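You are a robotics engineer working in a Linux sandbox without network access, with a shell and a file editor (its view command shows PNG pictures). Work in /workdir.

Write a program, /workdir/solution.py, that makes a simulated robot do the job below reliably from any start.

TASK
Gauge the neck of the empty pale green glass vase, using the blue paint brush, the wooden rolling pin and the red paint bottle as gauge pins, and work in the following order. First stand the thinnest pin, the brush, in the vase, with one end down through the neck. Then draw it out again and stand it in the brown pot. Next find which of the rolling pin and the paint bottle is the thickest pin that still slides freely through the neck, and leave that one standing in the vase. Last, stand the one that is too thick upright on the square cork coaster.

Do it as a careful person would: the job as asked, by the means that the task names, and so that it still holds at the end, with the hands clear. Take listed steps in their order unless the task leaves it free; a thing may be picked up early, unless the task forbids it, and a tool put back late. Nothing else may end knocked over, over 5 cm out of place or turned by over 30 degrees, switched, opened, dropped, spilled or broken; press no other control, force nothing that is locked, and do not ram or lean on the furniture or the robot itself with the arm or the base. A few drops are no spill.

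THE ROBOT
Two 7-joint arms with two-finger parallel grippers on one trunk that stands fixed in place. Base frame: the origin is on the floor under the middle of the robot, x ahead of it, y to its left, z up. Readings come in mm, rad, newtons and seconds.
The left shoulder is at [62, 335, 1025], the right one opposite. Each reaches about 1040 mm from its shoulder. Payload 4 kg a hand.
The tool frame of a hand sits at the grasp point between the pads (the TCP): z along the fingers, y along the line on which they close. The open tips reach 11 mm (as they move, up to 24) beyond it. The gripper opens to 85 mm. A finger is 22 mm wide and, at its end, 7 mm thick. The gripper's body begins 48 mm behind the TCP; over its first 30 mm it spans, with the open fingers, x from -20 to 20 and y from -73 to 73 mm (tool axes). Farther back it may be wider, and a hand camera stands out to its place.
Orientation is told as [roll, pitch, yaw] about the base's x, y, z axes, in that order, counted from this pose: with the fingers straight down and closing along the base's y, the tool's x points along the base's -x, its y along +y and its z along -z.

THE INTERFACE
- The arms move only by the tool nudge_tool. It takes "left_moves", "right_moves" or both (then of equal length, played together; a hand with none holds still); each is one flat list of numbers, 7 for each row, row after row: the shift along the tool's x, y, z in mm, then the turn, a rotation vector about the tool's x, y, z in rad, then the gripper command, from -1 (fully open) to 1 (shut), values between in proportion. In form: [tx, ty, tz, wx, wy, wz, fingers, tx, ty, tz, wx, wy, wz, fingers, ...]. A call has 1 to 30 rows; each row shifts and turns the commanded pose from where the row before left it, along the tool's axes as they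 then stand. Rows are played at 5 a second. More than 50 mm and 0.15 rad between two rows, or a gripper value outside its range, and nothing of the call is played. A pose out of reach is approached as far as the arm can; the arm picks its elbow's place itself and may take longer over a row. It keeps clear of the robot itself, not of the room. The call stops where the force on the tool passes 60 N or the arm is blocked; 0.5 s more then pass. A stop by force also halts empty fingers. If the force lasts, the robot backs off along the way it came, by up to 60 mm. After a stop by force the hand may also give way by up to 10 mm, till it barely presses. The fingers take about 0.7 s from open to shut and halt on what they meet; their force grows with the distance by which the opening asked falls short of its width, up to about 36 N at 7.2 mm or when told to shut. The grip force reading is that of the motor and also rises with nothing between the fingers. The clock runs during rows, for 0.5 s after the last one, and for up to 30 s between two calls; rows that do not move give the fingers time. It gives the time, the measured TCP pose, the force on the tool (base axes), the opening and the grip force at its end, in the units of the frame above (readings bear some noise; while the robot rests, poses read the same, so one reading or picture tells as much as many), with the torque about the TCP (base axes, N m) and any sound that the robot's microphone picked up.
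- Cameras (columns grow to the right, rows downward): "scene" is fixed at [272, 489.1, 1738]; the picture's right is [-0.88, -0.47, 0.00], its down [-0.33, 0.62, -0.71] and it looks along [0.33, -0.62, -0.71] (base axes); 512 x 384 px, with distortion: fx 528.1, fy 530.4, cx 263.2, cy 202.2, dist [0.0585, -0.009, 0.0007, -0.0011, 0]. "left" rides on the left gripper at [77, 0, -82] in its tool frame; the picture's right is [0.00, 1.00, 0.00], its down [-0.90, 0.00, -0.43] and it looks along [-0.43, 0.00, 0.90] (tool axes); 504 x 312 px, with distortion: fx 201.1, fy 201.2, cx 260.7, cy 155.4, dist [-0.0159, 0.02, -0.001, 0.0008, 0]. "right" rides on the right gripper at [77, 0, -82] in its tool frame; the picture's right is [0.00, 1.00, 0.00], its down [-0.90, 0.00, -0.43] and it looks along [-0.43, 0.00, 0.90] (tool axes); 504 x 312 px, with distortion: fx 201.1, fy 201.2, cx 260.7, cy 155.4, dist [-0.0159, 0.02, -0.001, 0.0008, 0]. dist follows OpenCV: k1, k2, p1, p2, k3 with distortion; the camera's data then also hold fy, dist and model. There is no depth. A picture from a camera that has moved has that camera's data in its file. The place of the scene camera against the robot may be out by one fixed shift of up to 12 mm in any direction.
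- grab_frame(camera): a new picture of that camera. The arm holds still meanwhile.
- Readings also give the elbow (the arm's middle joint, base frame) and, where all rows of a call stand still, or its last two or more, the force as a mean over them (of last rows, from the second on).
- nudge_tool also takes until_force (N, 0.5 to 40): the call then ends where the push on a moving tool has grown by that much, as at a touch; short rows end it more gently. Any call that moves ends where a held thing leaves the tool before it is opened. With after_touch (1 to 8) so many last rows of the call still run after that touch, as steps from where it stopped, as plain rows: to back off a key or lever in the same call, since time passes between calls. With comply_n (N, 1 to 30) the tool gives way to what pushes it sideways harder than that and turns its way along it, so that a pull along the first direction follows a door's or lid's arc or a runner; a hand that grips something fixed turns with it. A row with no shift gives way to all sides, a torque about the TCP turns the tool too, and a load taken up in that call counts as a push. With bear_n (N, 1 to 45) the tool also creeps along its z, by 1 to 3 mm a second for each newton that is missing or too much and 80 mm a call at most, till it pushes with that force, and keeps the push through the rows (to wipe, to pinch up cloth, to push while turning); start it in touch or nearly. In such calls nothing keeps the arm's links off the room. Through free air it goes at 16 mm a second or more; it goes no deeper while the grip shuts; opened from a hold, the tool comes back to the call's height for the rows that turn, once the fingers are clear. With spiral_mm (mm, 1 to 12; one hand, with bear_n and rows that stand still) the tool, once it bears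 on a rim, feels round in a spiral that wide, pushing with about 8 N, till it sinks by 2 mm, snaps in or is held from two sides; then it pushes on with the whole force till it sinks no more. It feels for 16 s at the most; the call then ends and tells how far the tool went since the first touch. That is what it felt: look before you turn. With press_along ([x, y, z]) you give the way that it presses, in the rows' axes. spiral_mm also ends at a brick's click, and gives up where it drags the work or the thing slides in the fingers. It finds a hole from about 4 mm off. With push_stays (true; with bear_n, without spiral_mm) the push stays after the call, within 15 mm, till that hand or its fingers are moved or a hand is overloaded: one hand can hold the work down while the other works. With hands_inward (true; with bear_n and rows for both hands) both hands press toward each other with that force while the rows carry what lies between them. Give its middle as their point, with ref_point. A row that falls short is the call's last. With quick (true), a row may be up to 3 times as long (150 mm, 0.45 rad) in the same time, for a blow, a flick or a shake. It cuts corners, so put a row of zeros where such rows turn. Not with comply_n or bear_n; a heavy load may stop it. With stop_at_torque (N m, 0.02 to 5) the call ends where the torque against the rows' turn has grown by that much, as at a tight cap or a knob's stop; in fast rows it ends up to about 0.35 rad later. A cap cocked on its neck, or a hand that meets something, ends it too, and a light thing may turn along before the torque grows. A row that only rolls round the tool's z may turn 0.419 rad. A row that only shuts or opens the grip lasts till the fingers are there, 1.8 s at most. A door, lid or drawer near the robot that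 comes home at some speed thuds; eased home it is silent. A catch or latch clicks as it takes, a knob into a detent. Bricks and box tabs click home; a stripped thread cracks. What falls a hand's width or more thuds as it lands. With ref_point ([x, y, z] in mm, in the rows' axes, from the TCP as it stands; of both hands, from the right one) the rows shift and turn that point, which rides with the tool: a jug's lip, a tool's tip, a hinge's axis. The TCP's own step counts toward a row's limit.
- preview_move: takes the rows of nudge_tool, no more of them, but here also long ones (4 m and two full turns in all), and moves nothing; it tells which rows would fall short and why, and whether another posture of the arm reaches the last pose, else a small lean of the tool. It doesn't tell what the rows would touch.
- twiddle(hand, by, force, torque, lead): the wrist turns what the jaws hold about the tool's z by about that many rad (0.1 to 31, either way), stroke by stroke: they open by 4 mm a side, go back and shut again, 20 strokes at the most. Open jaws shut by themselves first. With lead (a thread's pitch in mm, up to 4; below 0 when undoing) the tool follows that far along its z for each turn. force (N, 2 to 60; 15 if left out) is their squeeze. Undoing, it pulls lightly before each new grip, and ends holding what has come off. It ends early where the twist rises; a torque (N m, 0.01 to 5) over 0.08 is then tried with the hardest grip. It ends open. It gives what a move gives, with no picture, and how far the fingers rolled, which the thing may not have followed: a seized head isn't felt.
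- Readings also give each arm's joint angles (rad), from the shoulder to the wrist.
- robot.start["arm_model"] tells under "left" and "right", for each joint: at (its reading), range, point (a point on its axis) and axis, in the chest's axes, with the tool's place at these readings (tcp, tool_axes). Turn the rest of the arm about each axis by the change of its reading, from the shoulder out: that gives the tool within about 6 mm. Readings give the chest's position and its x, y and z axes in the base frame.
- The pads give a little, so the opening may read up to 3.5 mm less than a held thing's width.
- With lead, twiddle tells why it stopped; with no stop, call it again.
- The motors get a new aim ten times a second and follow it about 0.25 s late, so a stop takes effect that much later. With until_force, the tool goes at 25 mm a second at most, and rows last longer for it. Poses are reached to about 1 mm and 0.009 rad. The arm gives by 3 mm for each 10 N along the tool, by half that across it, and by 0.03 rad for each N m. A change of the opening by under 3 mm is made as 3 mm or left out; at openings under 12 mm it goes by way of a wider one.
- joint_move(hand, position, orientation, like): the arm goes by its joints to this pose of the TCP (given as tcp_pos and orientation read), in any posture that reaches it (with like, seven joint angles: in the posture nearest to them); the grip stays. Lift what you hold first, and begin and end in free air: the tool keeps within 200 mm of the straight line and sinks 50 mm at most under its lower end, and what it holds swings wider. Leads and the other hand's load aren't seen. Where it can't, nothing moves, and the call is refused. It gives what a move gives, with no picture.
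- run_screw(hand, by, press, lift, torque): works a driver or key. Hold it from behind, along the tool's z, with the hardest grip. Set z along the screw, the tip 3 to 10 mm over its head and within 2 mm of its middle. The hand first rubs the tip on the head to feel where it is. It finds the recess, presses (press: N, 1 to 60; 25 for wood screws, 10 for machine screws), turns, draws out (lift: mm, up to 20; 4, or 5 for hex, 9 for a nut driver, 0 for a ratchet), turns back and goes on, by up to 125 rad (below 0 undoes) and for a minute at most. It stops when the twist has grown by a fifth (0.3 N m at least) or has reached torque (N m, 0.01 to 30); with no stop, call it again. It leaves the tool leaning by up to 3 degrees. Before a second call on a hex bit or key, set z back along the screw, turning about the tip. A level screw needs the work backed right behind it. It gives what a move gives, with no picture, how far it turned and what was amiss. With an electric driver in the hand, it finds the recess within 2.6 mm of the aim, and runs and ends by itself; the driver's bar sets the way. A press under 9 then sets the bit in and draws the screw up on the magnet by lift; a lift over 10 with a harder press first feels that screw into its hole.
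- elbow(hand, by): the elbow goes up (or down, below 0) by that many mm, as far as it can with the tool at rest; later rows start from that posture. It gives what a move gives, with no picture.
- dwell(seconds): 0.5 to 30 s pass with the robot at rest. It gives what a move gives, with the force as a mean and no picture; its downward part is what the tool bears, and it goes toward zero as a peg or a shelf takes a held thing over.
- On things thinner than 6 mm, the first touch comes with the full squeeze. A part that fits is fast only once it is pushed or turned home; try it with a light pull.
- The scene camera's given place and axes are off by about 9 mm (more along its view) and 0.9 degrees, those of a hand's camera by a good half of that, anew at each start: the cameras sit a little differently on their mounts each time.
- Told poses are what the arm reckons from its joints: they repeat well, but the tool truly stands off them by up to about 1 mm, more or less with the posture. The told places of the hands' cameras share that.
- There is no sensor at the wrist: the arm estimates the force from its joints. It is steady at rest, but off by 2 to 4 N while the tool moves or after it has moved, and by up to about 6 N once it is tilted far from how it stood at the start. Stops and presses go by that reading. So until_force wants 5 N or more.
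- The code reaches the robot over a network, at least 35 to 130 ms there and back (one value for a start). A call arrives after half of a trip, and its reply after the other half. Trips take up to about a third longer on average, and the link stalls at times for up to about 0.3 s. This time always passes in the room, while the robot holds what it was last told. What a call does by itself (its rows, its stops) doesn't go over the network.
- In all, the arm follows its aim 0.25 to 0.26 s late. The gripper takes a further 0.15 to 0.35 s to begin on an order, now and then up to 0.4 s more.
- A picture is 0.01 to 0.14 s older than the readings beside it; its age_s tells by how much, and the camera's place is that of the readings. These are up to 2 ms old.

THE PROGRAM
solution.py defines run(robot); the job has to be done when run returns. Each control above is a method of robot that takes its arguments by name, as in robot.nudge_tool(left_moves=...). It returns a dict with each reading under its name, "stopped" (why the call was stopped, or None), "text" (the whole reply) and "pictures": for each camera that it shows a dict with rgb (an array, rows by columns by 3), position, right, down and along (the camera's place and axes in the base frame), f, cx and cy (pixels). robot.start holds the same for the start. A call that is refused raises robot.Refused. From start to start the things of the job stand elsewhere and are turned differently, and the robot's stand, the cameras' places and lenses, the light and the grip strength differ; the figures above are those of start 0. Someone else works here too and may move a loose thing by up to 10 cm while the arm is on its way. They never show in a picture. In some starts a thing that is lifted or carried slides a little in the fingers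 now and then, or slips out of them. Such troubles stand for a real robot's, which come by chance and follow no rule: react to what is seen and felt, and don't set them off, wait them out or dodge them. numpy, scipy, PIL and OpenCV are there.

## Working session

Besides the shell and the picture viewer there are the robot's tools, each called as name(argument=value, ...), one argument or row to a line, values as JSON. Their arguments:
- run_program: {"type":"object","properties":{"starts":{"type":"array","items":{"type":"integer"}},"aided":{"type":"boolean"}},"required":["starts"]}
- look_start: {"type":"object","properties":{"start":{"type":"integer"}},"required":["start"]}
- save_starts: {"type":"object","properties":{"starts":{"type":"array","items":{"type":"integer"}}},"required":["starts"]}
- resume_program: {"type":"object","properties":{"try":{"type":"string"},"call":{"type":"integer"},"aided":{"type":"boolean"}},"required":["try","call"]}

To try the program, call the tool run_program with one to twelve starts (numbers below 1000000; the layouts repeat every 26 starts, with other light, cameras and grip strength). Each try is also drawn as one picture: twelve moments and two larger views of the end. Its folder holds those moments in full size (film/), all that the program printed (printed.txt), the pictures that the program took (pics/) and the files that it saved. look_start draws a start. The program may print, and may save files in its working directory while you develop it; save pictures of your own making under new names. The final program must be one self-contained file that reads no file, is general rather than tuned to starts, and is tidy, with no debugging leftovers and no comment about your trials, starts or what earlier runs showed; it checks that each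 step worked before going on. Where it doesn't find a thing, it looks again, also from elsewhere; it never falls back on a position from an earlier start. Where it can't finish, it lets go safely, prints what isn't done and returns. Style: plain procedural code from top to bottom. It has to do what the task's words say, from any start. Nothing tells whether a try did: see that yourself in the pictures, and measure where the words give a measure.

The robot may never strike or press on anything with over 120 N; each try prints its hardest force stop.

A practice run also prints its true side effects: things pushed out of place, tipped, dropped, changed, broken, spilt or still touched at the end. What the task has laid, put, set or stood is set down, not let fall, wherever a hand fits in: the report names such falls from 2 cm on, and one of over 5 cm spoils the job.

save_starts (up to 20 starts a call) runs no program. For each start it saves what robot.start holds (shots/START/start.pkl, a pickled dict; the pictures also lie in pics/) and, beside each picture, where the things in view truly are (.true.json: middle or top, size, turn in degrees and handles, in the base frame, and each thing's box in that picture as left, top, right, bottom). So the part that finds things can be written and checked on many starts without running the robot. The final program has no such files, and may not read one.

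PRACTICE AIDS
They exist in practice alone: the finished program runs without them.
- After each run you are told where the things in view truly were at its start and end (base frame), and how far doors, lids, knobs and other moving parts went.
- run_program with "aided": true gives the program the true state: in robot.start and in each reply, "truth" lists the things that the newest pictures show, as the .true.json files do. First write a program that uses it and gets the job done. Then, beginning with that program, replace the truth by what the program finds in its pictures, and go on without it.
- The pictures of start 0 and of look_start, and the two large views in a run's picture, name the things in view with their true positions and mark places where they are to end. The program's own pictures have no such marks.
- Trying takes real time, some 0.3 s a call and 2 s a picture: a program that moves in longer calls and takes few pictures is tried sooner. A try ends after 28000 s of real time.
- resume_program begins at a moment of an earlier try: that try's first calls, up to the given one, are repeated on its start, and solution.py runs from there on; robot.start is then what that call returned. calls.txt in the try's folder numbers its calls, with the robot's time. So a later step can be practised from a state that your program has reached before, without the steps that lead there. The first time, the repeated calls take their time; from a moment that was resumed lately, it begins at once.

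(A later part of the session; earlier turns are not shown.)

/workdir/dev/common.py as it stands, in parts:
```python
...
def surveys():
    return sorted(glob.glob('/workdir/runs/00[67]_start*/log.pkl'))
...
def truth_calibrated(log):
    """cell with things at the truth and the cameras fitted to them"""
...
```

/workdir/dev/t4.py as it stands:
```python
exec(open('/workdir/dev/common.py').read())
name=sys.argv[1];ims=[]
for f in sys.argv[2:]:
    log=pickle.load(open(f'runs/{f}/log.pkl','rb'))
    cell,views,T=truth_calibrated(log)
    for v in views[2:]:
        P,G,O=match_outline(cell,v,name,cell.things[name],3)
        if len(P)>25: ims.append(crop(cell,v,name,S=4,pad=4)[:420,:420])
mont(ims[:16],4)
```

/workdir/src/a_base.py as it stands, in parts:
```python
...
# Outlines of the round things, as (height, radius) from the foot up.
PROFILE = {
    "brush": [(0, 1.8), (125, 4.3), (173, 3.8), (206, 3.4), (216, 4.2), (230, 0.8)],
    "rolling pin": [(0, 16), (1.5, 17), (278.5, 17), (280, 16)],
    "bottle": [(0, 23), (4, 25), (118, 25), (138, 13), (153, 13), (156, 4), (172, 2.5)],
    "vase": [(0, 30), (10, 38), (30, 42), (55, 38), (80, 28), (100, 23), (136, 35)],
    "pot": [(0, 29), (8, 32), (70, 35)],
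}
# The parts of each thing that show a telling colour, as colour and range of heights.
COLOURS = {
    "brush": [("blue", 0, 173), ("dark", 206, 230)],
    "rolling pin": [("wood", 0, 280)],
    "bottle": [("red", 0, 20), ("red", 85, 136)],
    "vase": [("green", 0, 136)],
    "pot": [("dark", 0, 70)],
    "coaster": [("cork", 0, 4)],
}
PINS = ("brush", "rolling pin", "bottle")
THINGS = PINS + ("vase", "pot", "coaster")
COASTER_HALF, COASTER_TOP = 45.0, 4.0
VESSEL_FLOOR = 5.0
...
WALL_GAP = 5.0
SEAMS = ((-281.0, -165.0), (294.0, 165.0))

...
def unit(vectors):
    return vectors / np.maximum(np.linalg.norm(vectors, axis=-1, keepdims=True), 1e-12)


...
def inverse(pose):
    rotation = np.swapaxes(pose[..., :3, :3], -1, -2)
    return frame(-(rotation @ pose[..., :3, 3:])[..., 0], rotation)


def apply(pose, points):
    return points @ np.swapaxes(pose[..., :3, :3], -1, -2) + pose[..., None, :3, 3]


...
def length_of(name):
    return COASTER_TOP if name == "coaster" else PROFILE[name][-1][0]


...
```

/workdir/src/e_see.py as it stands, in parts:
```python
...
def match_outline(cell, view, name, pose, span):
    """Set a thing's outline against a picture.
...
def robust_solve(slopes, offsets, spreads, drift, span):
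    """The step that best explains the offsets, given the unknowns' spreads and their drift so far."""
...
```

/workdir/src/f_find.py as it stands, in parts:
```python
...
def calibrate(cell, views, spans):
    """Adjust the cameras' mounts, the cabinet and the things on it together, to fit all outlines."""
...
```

View /workdir/dev/v.png

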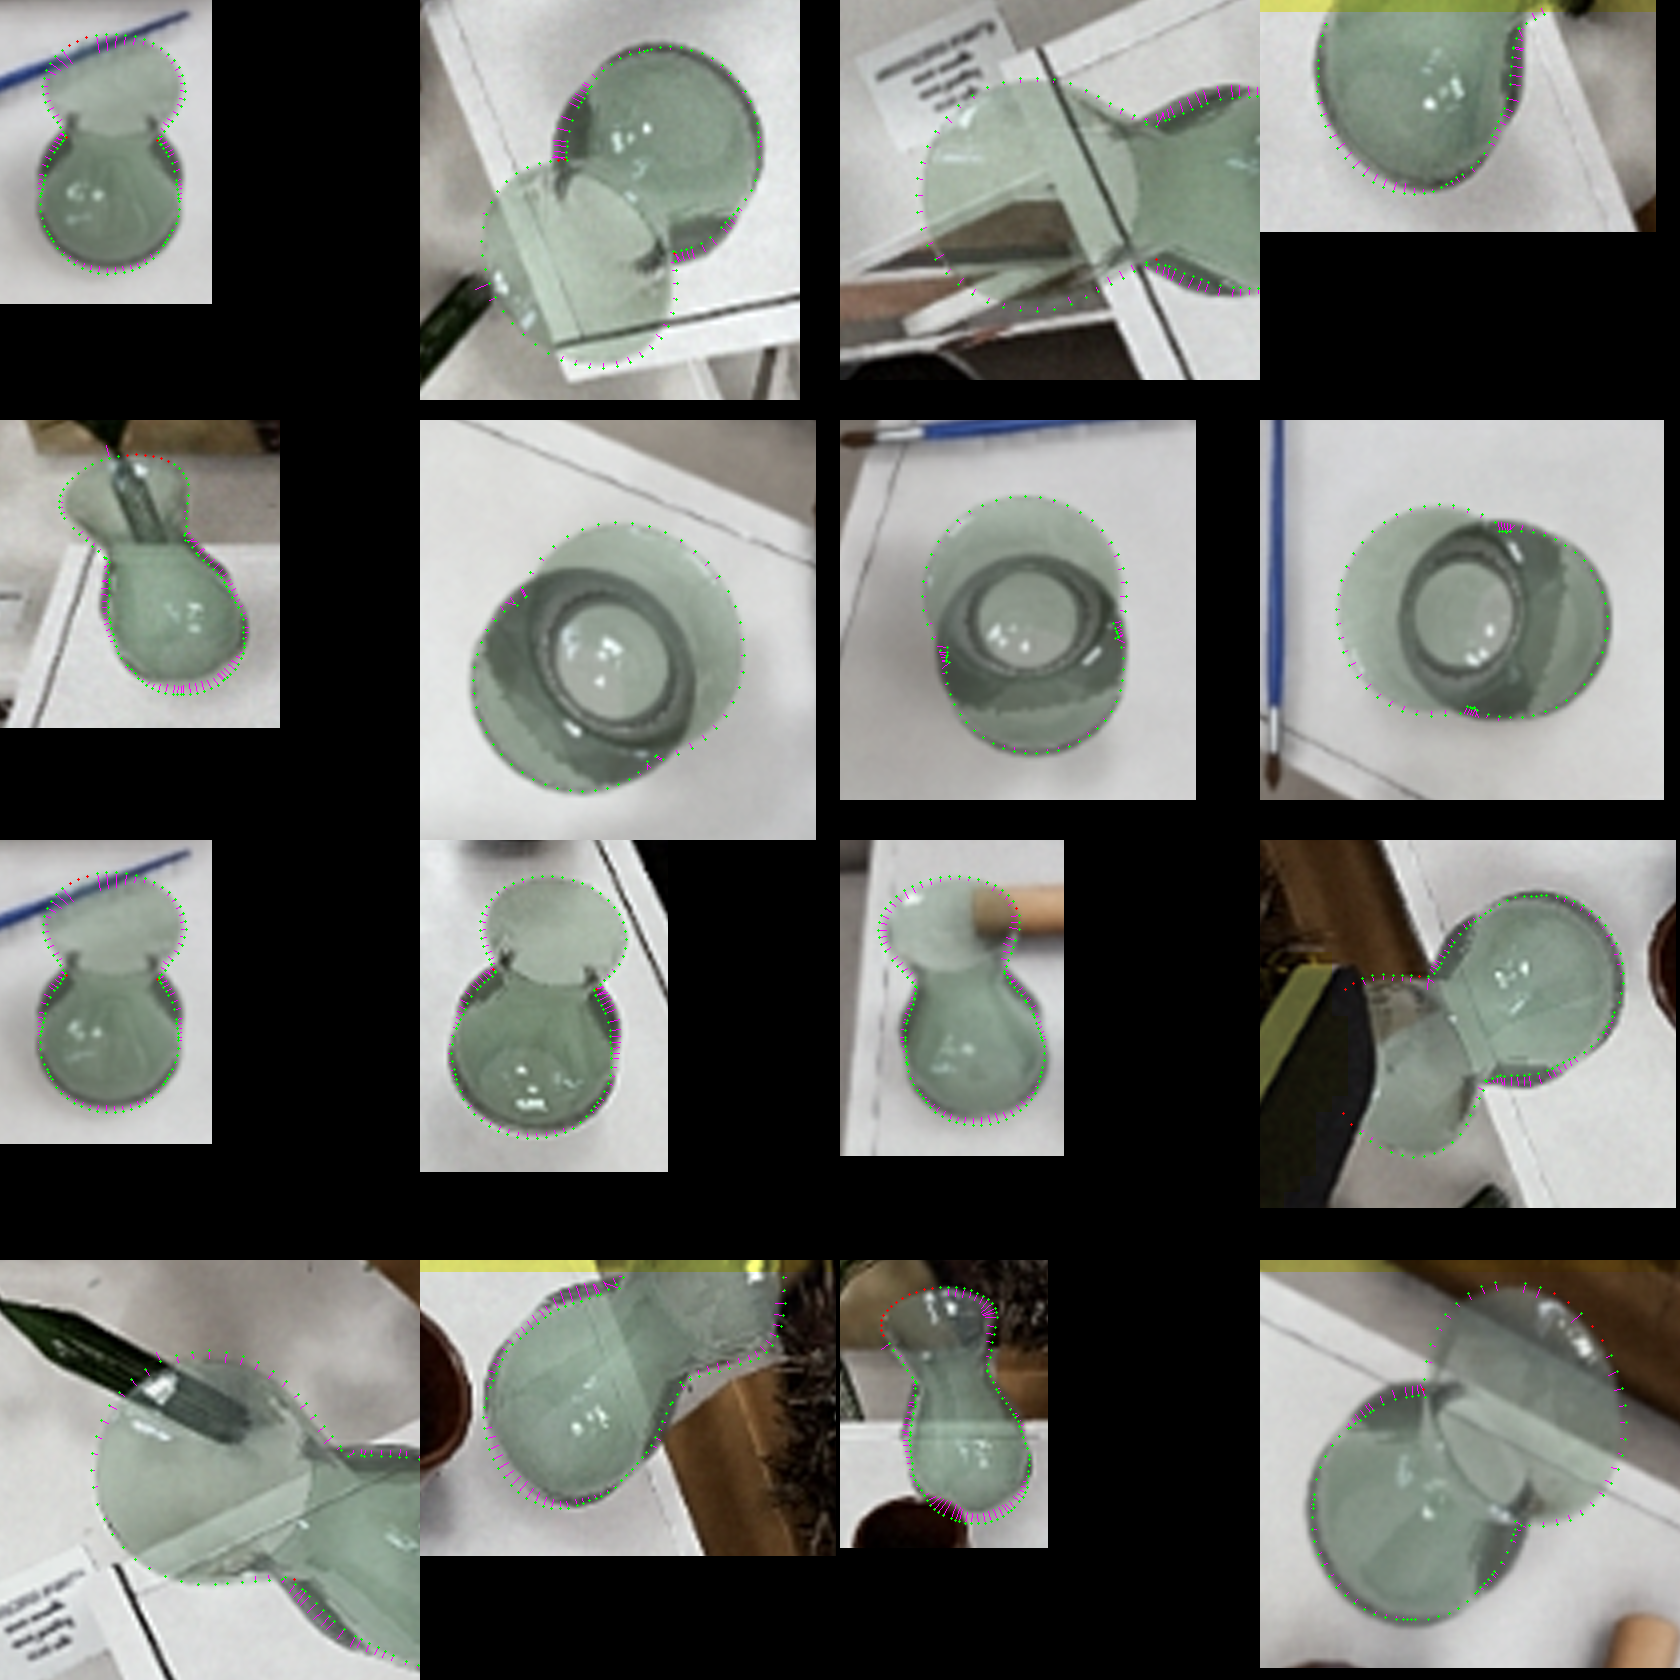

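```bash
cd /workdir; cat > dev/t5.py <<'E'
exec(open('/workdir/dev/common.py').read())
PROFILE['vase']=[(0, 24), (6,31),(15, 37), (28, 41.5), (42,42), (56, 39.5), (70,34.5),(84, 28), (98, 23.5),(108,24.5), (122,29),(136, 34)]
PROFILE['pot']=[(0, 29), (8, 32),(35,33.5), (70, 35)]
data=[truth_calibrated(pickle.load(open(f,'rb'))) for f in surveys()]
def recal():
    global RESTING
    keep=RESTING;RESTING=(0.3,0.3,0.01,1e-5,1e-5,0.005)
    for cell,views,T in data:
        for n in THINGS: cell.things[n]=T[n]
        cell.cabinet[2,3]=930
        calibrate(cell,views,(3,2.5))
    RESTING=keep
for it in range(3):
  for name in ('vase','pot'):
    H=np.array([p[0] for p in PROFILE[name]],float);A=[];B=[]
    for cell,views,T in data:
        for v in views:
            P,G,O=match_outline(cell,v,name,cell.things[name],3);ok=np.isfinite(O)
            P=apply(inverse(cell.things[name]),P[ok]);G=G[ok]@cell.things[name][:3,:3]
            gr=(G[:,:2]*unit(P[:,:2])).sum(1)
            W=np.array([np.interp(P[:,2],H,np.eye(len(H))[i]) for i in range(len(H))]).T
            A.append(np.column_stack([W*gr[:,None],W[:,-1]*G[:,2]]));B.append(O[ok])
    A=np.vstack(A);B=np.concatenate(B)
    st,cov=robust_solve(A,B,np.full(A.shape[1],0.5),np.zeros(A.shape[1]),3)
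    PROFILE[name]=[(h,round(r+d,1)) for (h,r),d in zip(PROFILE[name],st)]
    print(name,np.array(PROFILE[name])[:,1],'dz',st[-1].round(2),'res',np.median(abs(B)).round(2),np.median(abs(B-A@st)).round(2))
  recal()
for name in ('bottle','brush','rolling pin','coaster','cabinet'):
    R=[]
    for cell,views,T in data:
        pose=cell.cabinet if name=='cabinet' else cell.things[name]
        for v in views:
            P,G,O=match_outline(cell,v,name,pose,3);ok=np.isfinite(O)
            P=apply(inverse(pose),P[ok]);G=G[ok]@pose[:3,:3]
            R.append(np.column_stack([P,unit(G),O[ok]/np.linalg.norm(G,axis=1),O[ok]]))
    R=np.vstack(R);print(name)
    if name in('coaster','cabinet'):
        for k,s in itertools.product((0,1),(-1,1)):
            m=(abs(abs(R[:,k])-abs(R[:,k][s*R[:,k]>0]).max())<0.01)&(s*R[:,k]>0);print(' ',k,s,m.sum(),np.percentile(R[m,6]/abs(R[m,3+k]),[25,50,75]))
    else:
        for lo in range(0,int(length_of(name))+1,12):
            m=(R[:,2]>=lo-0.01)&(R[:,2]<lo+12)
            for lab,mm in(('side',m&(abs(R[:,5])<0.5)),('up',m&(R[:,5]>0.5)),('down',m&(R[:,5]<-0.5))):
                if mm.sum()>15: print(' ',lo,lab,mm.sum(),np.percentile(R[mm,6],[25,50,75]))
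print([c.cabinet[2,3].round(1) for c,_,_ in data])
print(np.array([apply(inverse(c.cabinet),T['daisies'][None,:3,3])[0,:2] for c,_,T in data]).T)
pickle.dump(PROFILE,open('dev/prof.pkl','wb'))
E
python dev/t5.py; python dev/t4.py bottle 007_start9 007_start44 007_start22
```

```text
vase [23.8 27.  36.8 41.8 42.2 41.2 35.9 28.8 24.  24.1 27.9 33.5] dz -0.13 res 0.51 0.36
pot [30.8 32.1 30.7 34.4] dz 0.41 res 0.67 0.39
vase [21.5 26.6 36.5 41.9 42.1 41.1 36.  28.9 24.1 24.  27.8 33.4] dz -0.28 res 0.38 0.37
pot [31.2 30.6 30.7 34.3] dz 0.29 res 0.37 0.33
vase [20.  26.2 36.4 41.9 42.  41.1 36.  28.9 24.  24.  27.8 33.4] dz -0.31 res 0.37 0.35
pot [31.1 30.  30.6 34.3] dz 0.2 res 0.34 0.33
bottle
  0 side 903 [-3.09 -2.21 -1.33]
  0 down 862 [-1.46 -0.83 -0.26]
  12 side 164 [-2.93 -2.34 -1.6 ]
  84 side 377 [-1.2  -0.42  0.05]
  96 side 561 [-1.01 -0.46 -0.03]
  108 side 764 [-2.89 -2.   -0.96]
  108 up 38 [-3.58 -2.91 -2.36]
  120 up 212 [-3.41 -2.82 -2.39]
brush
  0 side 518 [-0.35  0.17  0.61]
  0 down 408 [-0.57 -0.07  0.52]
  12 side 730 [-0.07  0.29  0.71]
  24 side 500 [-0.12  0.23  0.63]
  36 side 765 [-0.06  0.26  0.61]
  48 side 504 [-0.08  0.24  0.58]
  60 side 602 [-0.12  0.17  0.51]
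  72 side 786 [-0.11  0.18  0.5 ]
  84 side 523 [-0.1   0.16  0.45]
  96 side 784 [-0.21  0.09  0.37]
  108 side 523 [-0.22  0.07  0.32]
  120 side 649 [-0.23  0.02  0.34]
  132 side 772 [-0.    0.31  0.66]
  144 side 518 [0.35 0.7  1.01]
  156 side 779 [0.32 0.67 0.99]
  168 side 378 [0.08 0.38 0.82]
  168 up 548 [1.66 4.15 6.91]
  204 side 661 [-0.35  0.07  0.52]
  204 down 594 [-3.19 -1.81 -0.81]
  216 side 773 [-0.    0.53  1.08]
  228 side 130 [-1.01 -0.22  0.55]
  228 up 347 [-2.92 -2.09 -1.38]
rolling pin
  0 side 833 [-1.   -0.38  0.33]
  0 down 1122 [-1.01 -0.41  0.2 ]
  12 side 732 [-0.46 -0.09  0.41]
  24 side 500 [-0.49 -0.02  0.45]
  36 side 762 [-0.41 -0.01  0.48]
  48 side 507 [-0.46 -0.01  0.46]
  60 side 612 [-0.41  0.05  0.49]
  72 side 760 [-0.43  0.02  0.55]
  84 side 508 [-0.43 -0.01  0.45]
  96 side 764 [-0.49 -0.01  0.46]
  108 side 510 [-0.52  0.03  0.51]
  120 side 637 [-0.45 -0.01  0.48]
  132 side 773 [-0.44  0.04  0.47]
  144 side 514 [-0.51  0.03  0.47]
  156 side 779 [-0.45  0.03  0.51]
  168 side 523 [-0.44  0.04  0.46]
  180 side 667 [-0.47  0.05  0.53]
  192 side 791 [-0.47  0.04  0.54]
  204 side 522 [-0.52  0.03  0.5 ]
  216 side 767 [-0.46  0.05  0.51]
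  228 side 503 [-0.47  0.01  0.45]
  240 side 633 [-0.56 -0.03  0.43]
  252 side 743 [-0.68 -0.05  0.43]
  264 side 491 [-0.9  -0.23  0.25]
  276 side 534 [-1.38 -0.59  0.17]
  276 up 1112 [-1.49 -0.66 -0.05]
coaster
  0 -1 1248 [-3.18 -1.93 -1.05]
  0 1 1281 [-3.43 -2.16 -1.03]
  1 -1 1261 [-2.65 -1.64 -0.55]
  1 1 1269 [-4.11 -2.74 -1.25]
cabinet
  0 -1 3317 [-0.38 -0.04  0.19]
  0 1 539 [-3.78 -3.05 -1.9 ]
  1 -1 2986 [-0.61 -0.18  0.15]
  1 1 2021 [-1.06 -0.39  0.07]
[np.float64(929.0), np.float64(931.4), np.float64(929.4), np.float64(930.5), np.float64(930.3), np.float64(927.8), np.float64(928.5), np.float64(929.3), np.float64(930.3), np.float64(929.9), np.float64(929.0), np.float64(928.9)]
[[-311.14 -308.87 -308.49 -308.58 -309.4  -310.38 -311.   -309.07 -308.46 -309.25 -308.42 -309.42]
 [ 359.21  359.32  358.95  358.14  359.26  357.05  358.74  358.93  359.35  358.85  358.82  358.75]]
```

View /workdir/dev/v.png

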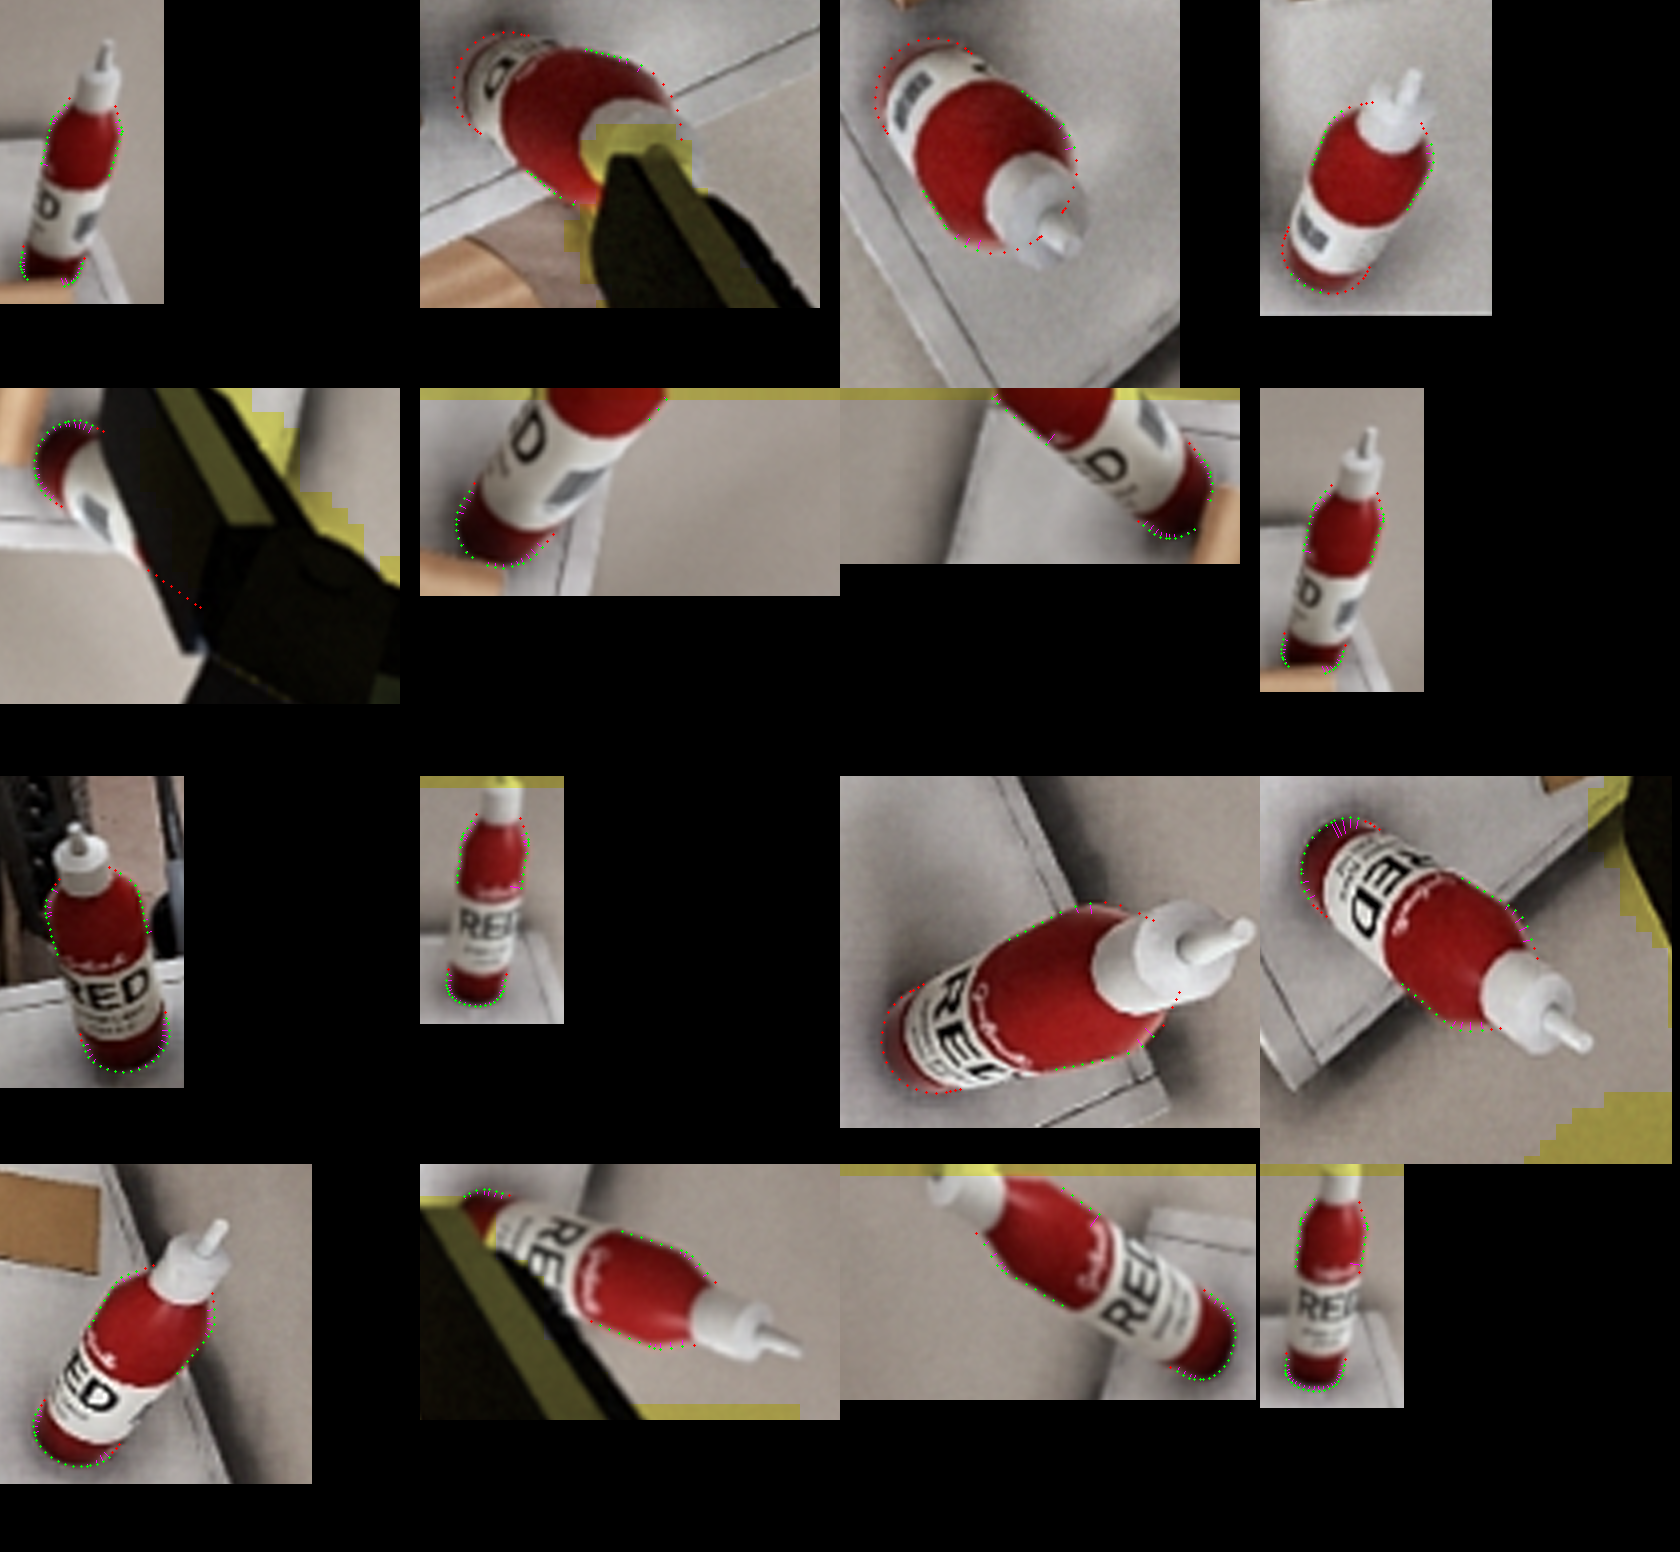

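```bash
cd /workdir; python - <<'E'
s=open('src/a_base.py').read()
a=s.index('PROFILE = {');b=s.index('PINS = ')
s=s[:a]+'''PROFILE = {
    "brush": [(0, 2), (130, 4.4), (177, 4.2), (208, 3.4), (217, 4.4), (230, 0.5)],
    "rolling pin": [(0, 15.5), (2, 17), (278, 17), (280, 15.5)],
    "bottle": [(0, 21.5), (4, 22.8), (22, 23), (80, 24.6), (106, 24.5), (116, 22.5), (134, 13.5), (153, 13),
               (156, 4), (172, 2.5)],
    "vase": [(0, 20), (15, 36.4), (28, 41.9), (42, 42.1), (56, 41.1), (70, 36), (84, 28.9), (98, 24), (108, 24),
             (122, 27.8), (136, 33.4)],
    "pot": [(0, 30.5), (35, 31), (70, 34.4)],
}
# The parts of each thing that show a telling colour, as colour and range of heights.
COLOURS = {
    "brush": [("blue", 0, 177), ("dark", 208, 230)],
    "rolling pin": [("wood", 0, 280)],
    "bottle": [("red", 0, 18), ("red", 85, 132)],
    "vase": [("green", 0, 136)],
    "pot": [("dark", 0, 70)],
    "coaster": [("cork", 0, 4)],
}
'''+s[b:]
s=s.replace('SEAMS = ((-281.0, -165.0), (294.0, 165.0))','SEAMS = ((-281.0, -164.8), (291.0, 164.8))')
open('src/a_base.py','w').write(s)
E
sed -i '2,3d' dev/t5.py; sed -i "s/for name in ('vase','pot')/for name in ('vase','pot','bottle')/" dev/t5.py; python dev/t5.py | grep -v ' side' ; python dev/t4.py coaster 007_start9 007_start15; cp dev/v.png dev/v2.png;  python dev/t4.py pot 007_start9 007_start15
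```

```text
vase [19.  36.3 41.9 42.  41.1 36.1 28.9 24.  24.  27.7 33.3] dz -0.32 res 0.36 0.35
pot [30.8 30.4 34.3] dz 0.2 res 0.33 0.31
bottle [21.5 22.1 23.1 24.5 24.7 22.8 13.1 13.   4.   2.5] dz 0.0 res 0.24 0.23
vase [18.6 36.2 41.9 42.  41.  36.  28.9 24.  24.  27.7 33.3] dz -0.33 res 0.35 0.35
pot [30.9 30.3 34.3] dz 0.2 res 0.33 0.33
bottle [21.4 22.1 23.1 24.5 24.7 22.9 12.8 13.   4.   2.5] dz 0.0 res 0.23 0.23
vase [18.3 36.2 41.9 42.  41.  36.  28.9 24.  24.  27.7 33.3] dz -0.34 res 0.35 0.35
pot [30.9 30.3 34.3] dz 0.2 res 0.33 0.33
bottle [21.4 22.1 23.1 24.5 24.7 22.9 12.6 13.   4.   2.5] dz 0.0 res 0.23 0.23
bottle
  0 down 798 [-0.56  0.03  0.45]
brush
  0 down 470 [-0.71 -0.29  0.24]
  168 up 625 [0.88 2.77 4.41]
  204 down 597 [-1.5  -0.25  0.57]
  228 up 341 [-2.64 -1.88 -1.11]
rolling pin
  0 down 1334 [-0.87 -0.28  0.31]
  276 up 1082 [-1.29 -0.49  0.06]
coaster
  0 -1 1248 [-3.1  -1.95 -1.05]
  0 1 1283 [-3.43 -2.17 -1.09]
  1 -1 1264 [-2.61 -1.57 -0.53]
  1 1 1272 [-4.12 -2.8  -1.41]
cabinet
  0 -1 3317 [-0.35 -0.04  0.2 ]
  0 1 539 [-0.88 -0.36 -0.03]
  1 -1 2998 [-0.5  -0.13  0.2 ]
  1 1 2029 [-0.86 -0.26  0.2 ]
[np.float64(928.9), np.float64(931.3), np.float64(929.2), np.float64(930.1), np.float64(930.1), np.float64(927.6), np.float64(928.2), np.float64(928.8), np.float64(929.9), np.float64(929.7), np.float64(928.7), np.float64(928.7)]
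[[-311.1  -308.74 -308.54 -308.85 -309.61 -310.39 -311.15 -309.56 -308.84 -309.29 -308.54 -309.45]
 [ 359.34  359.47  358.95  358.15  359.22  357.05  358.75  358.88  359.24  358.89  358.92  358.8 ]]
```

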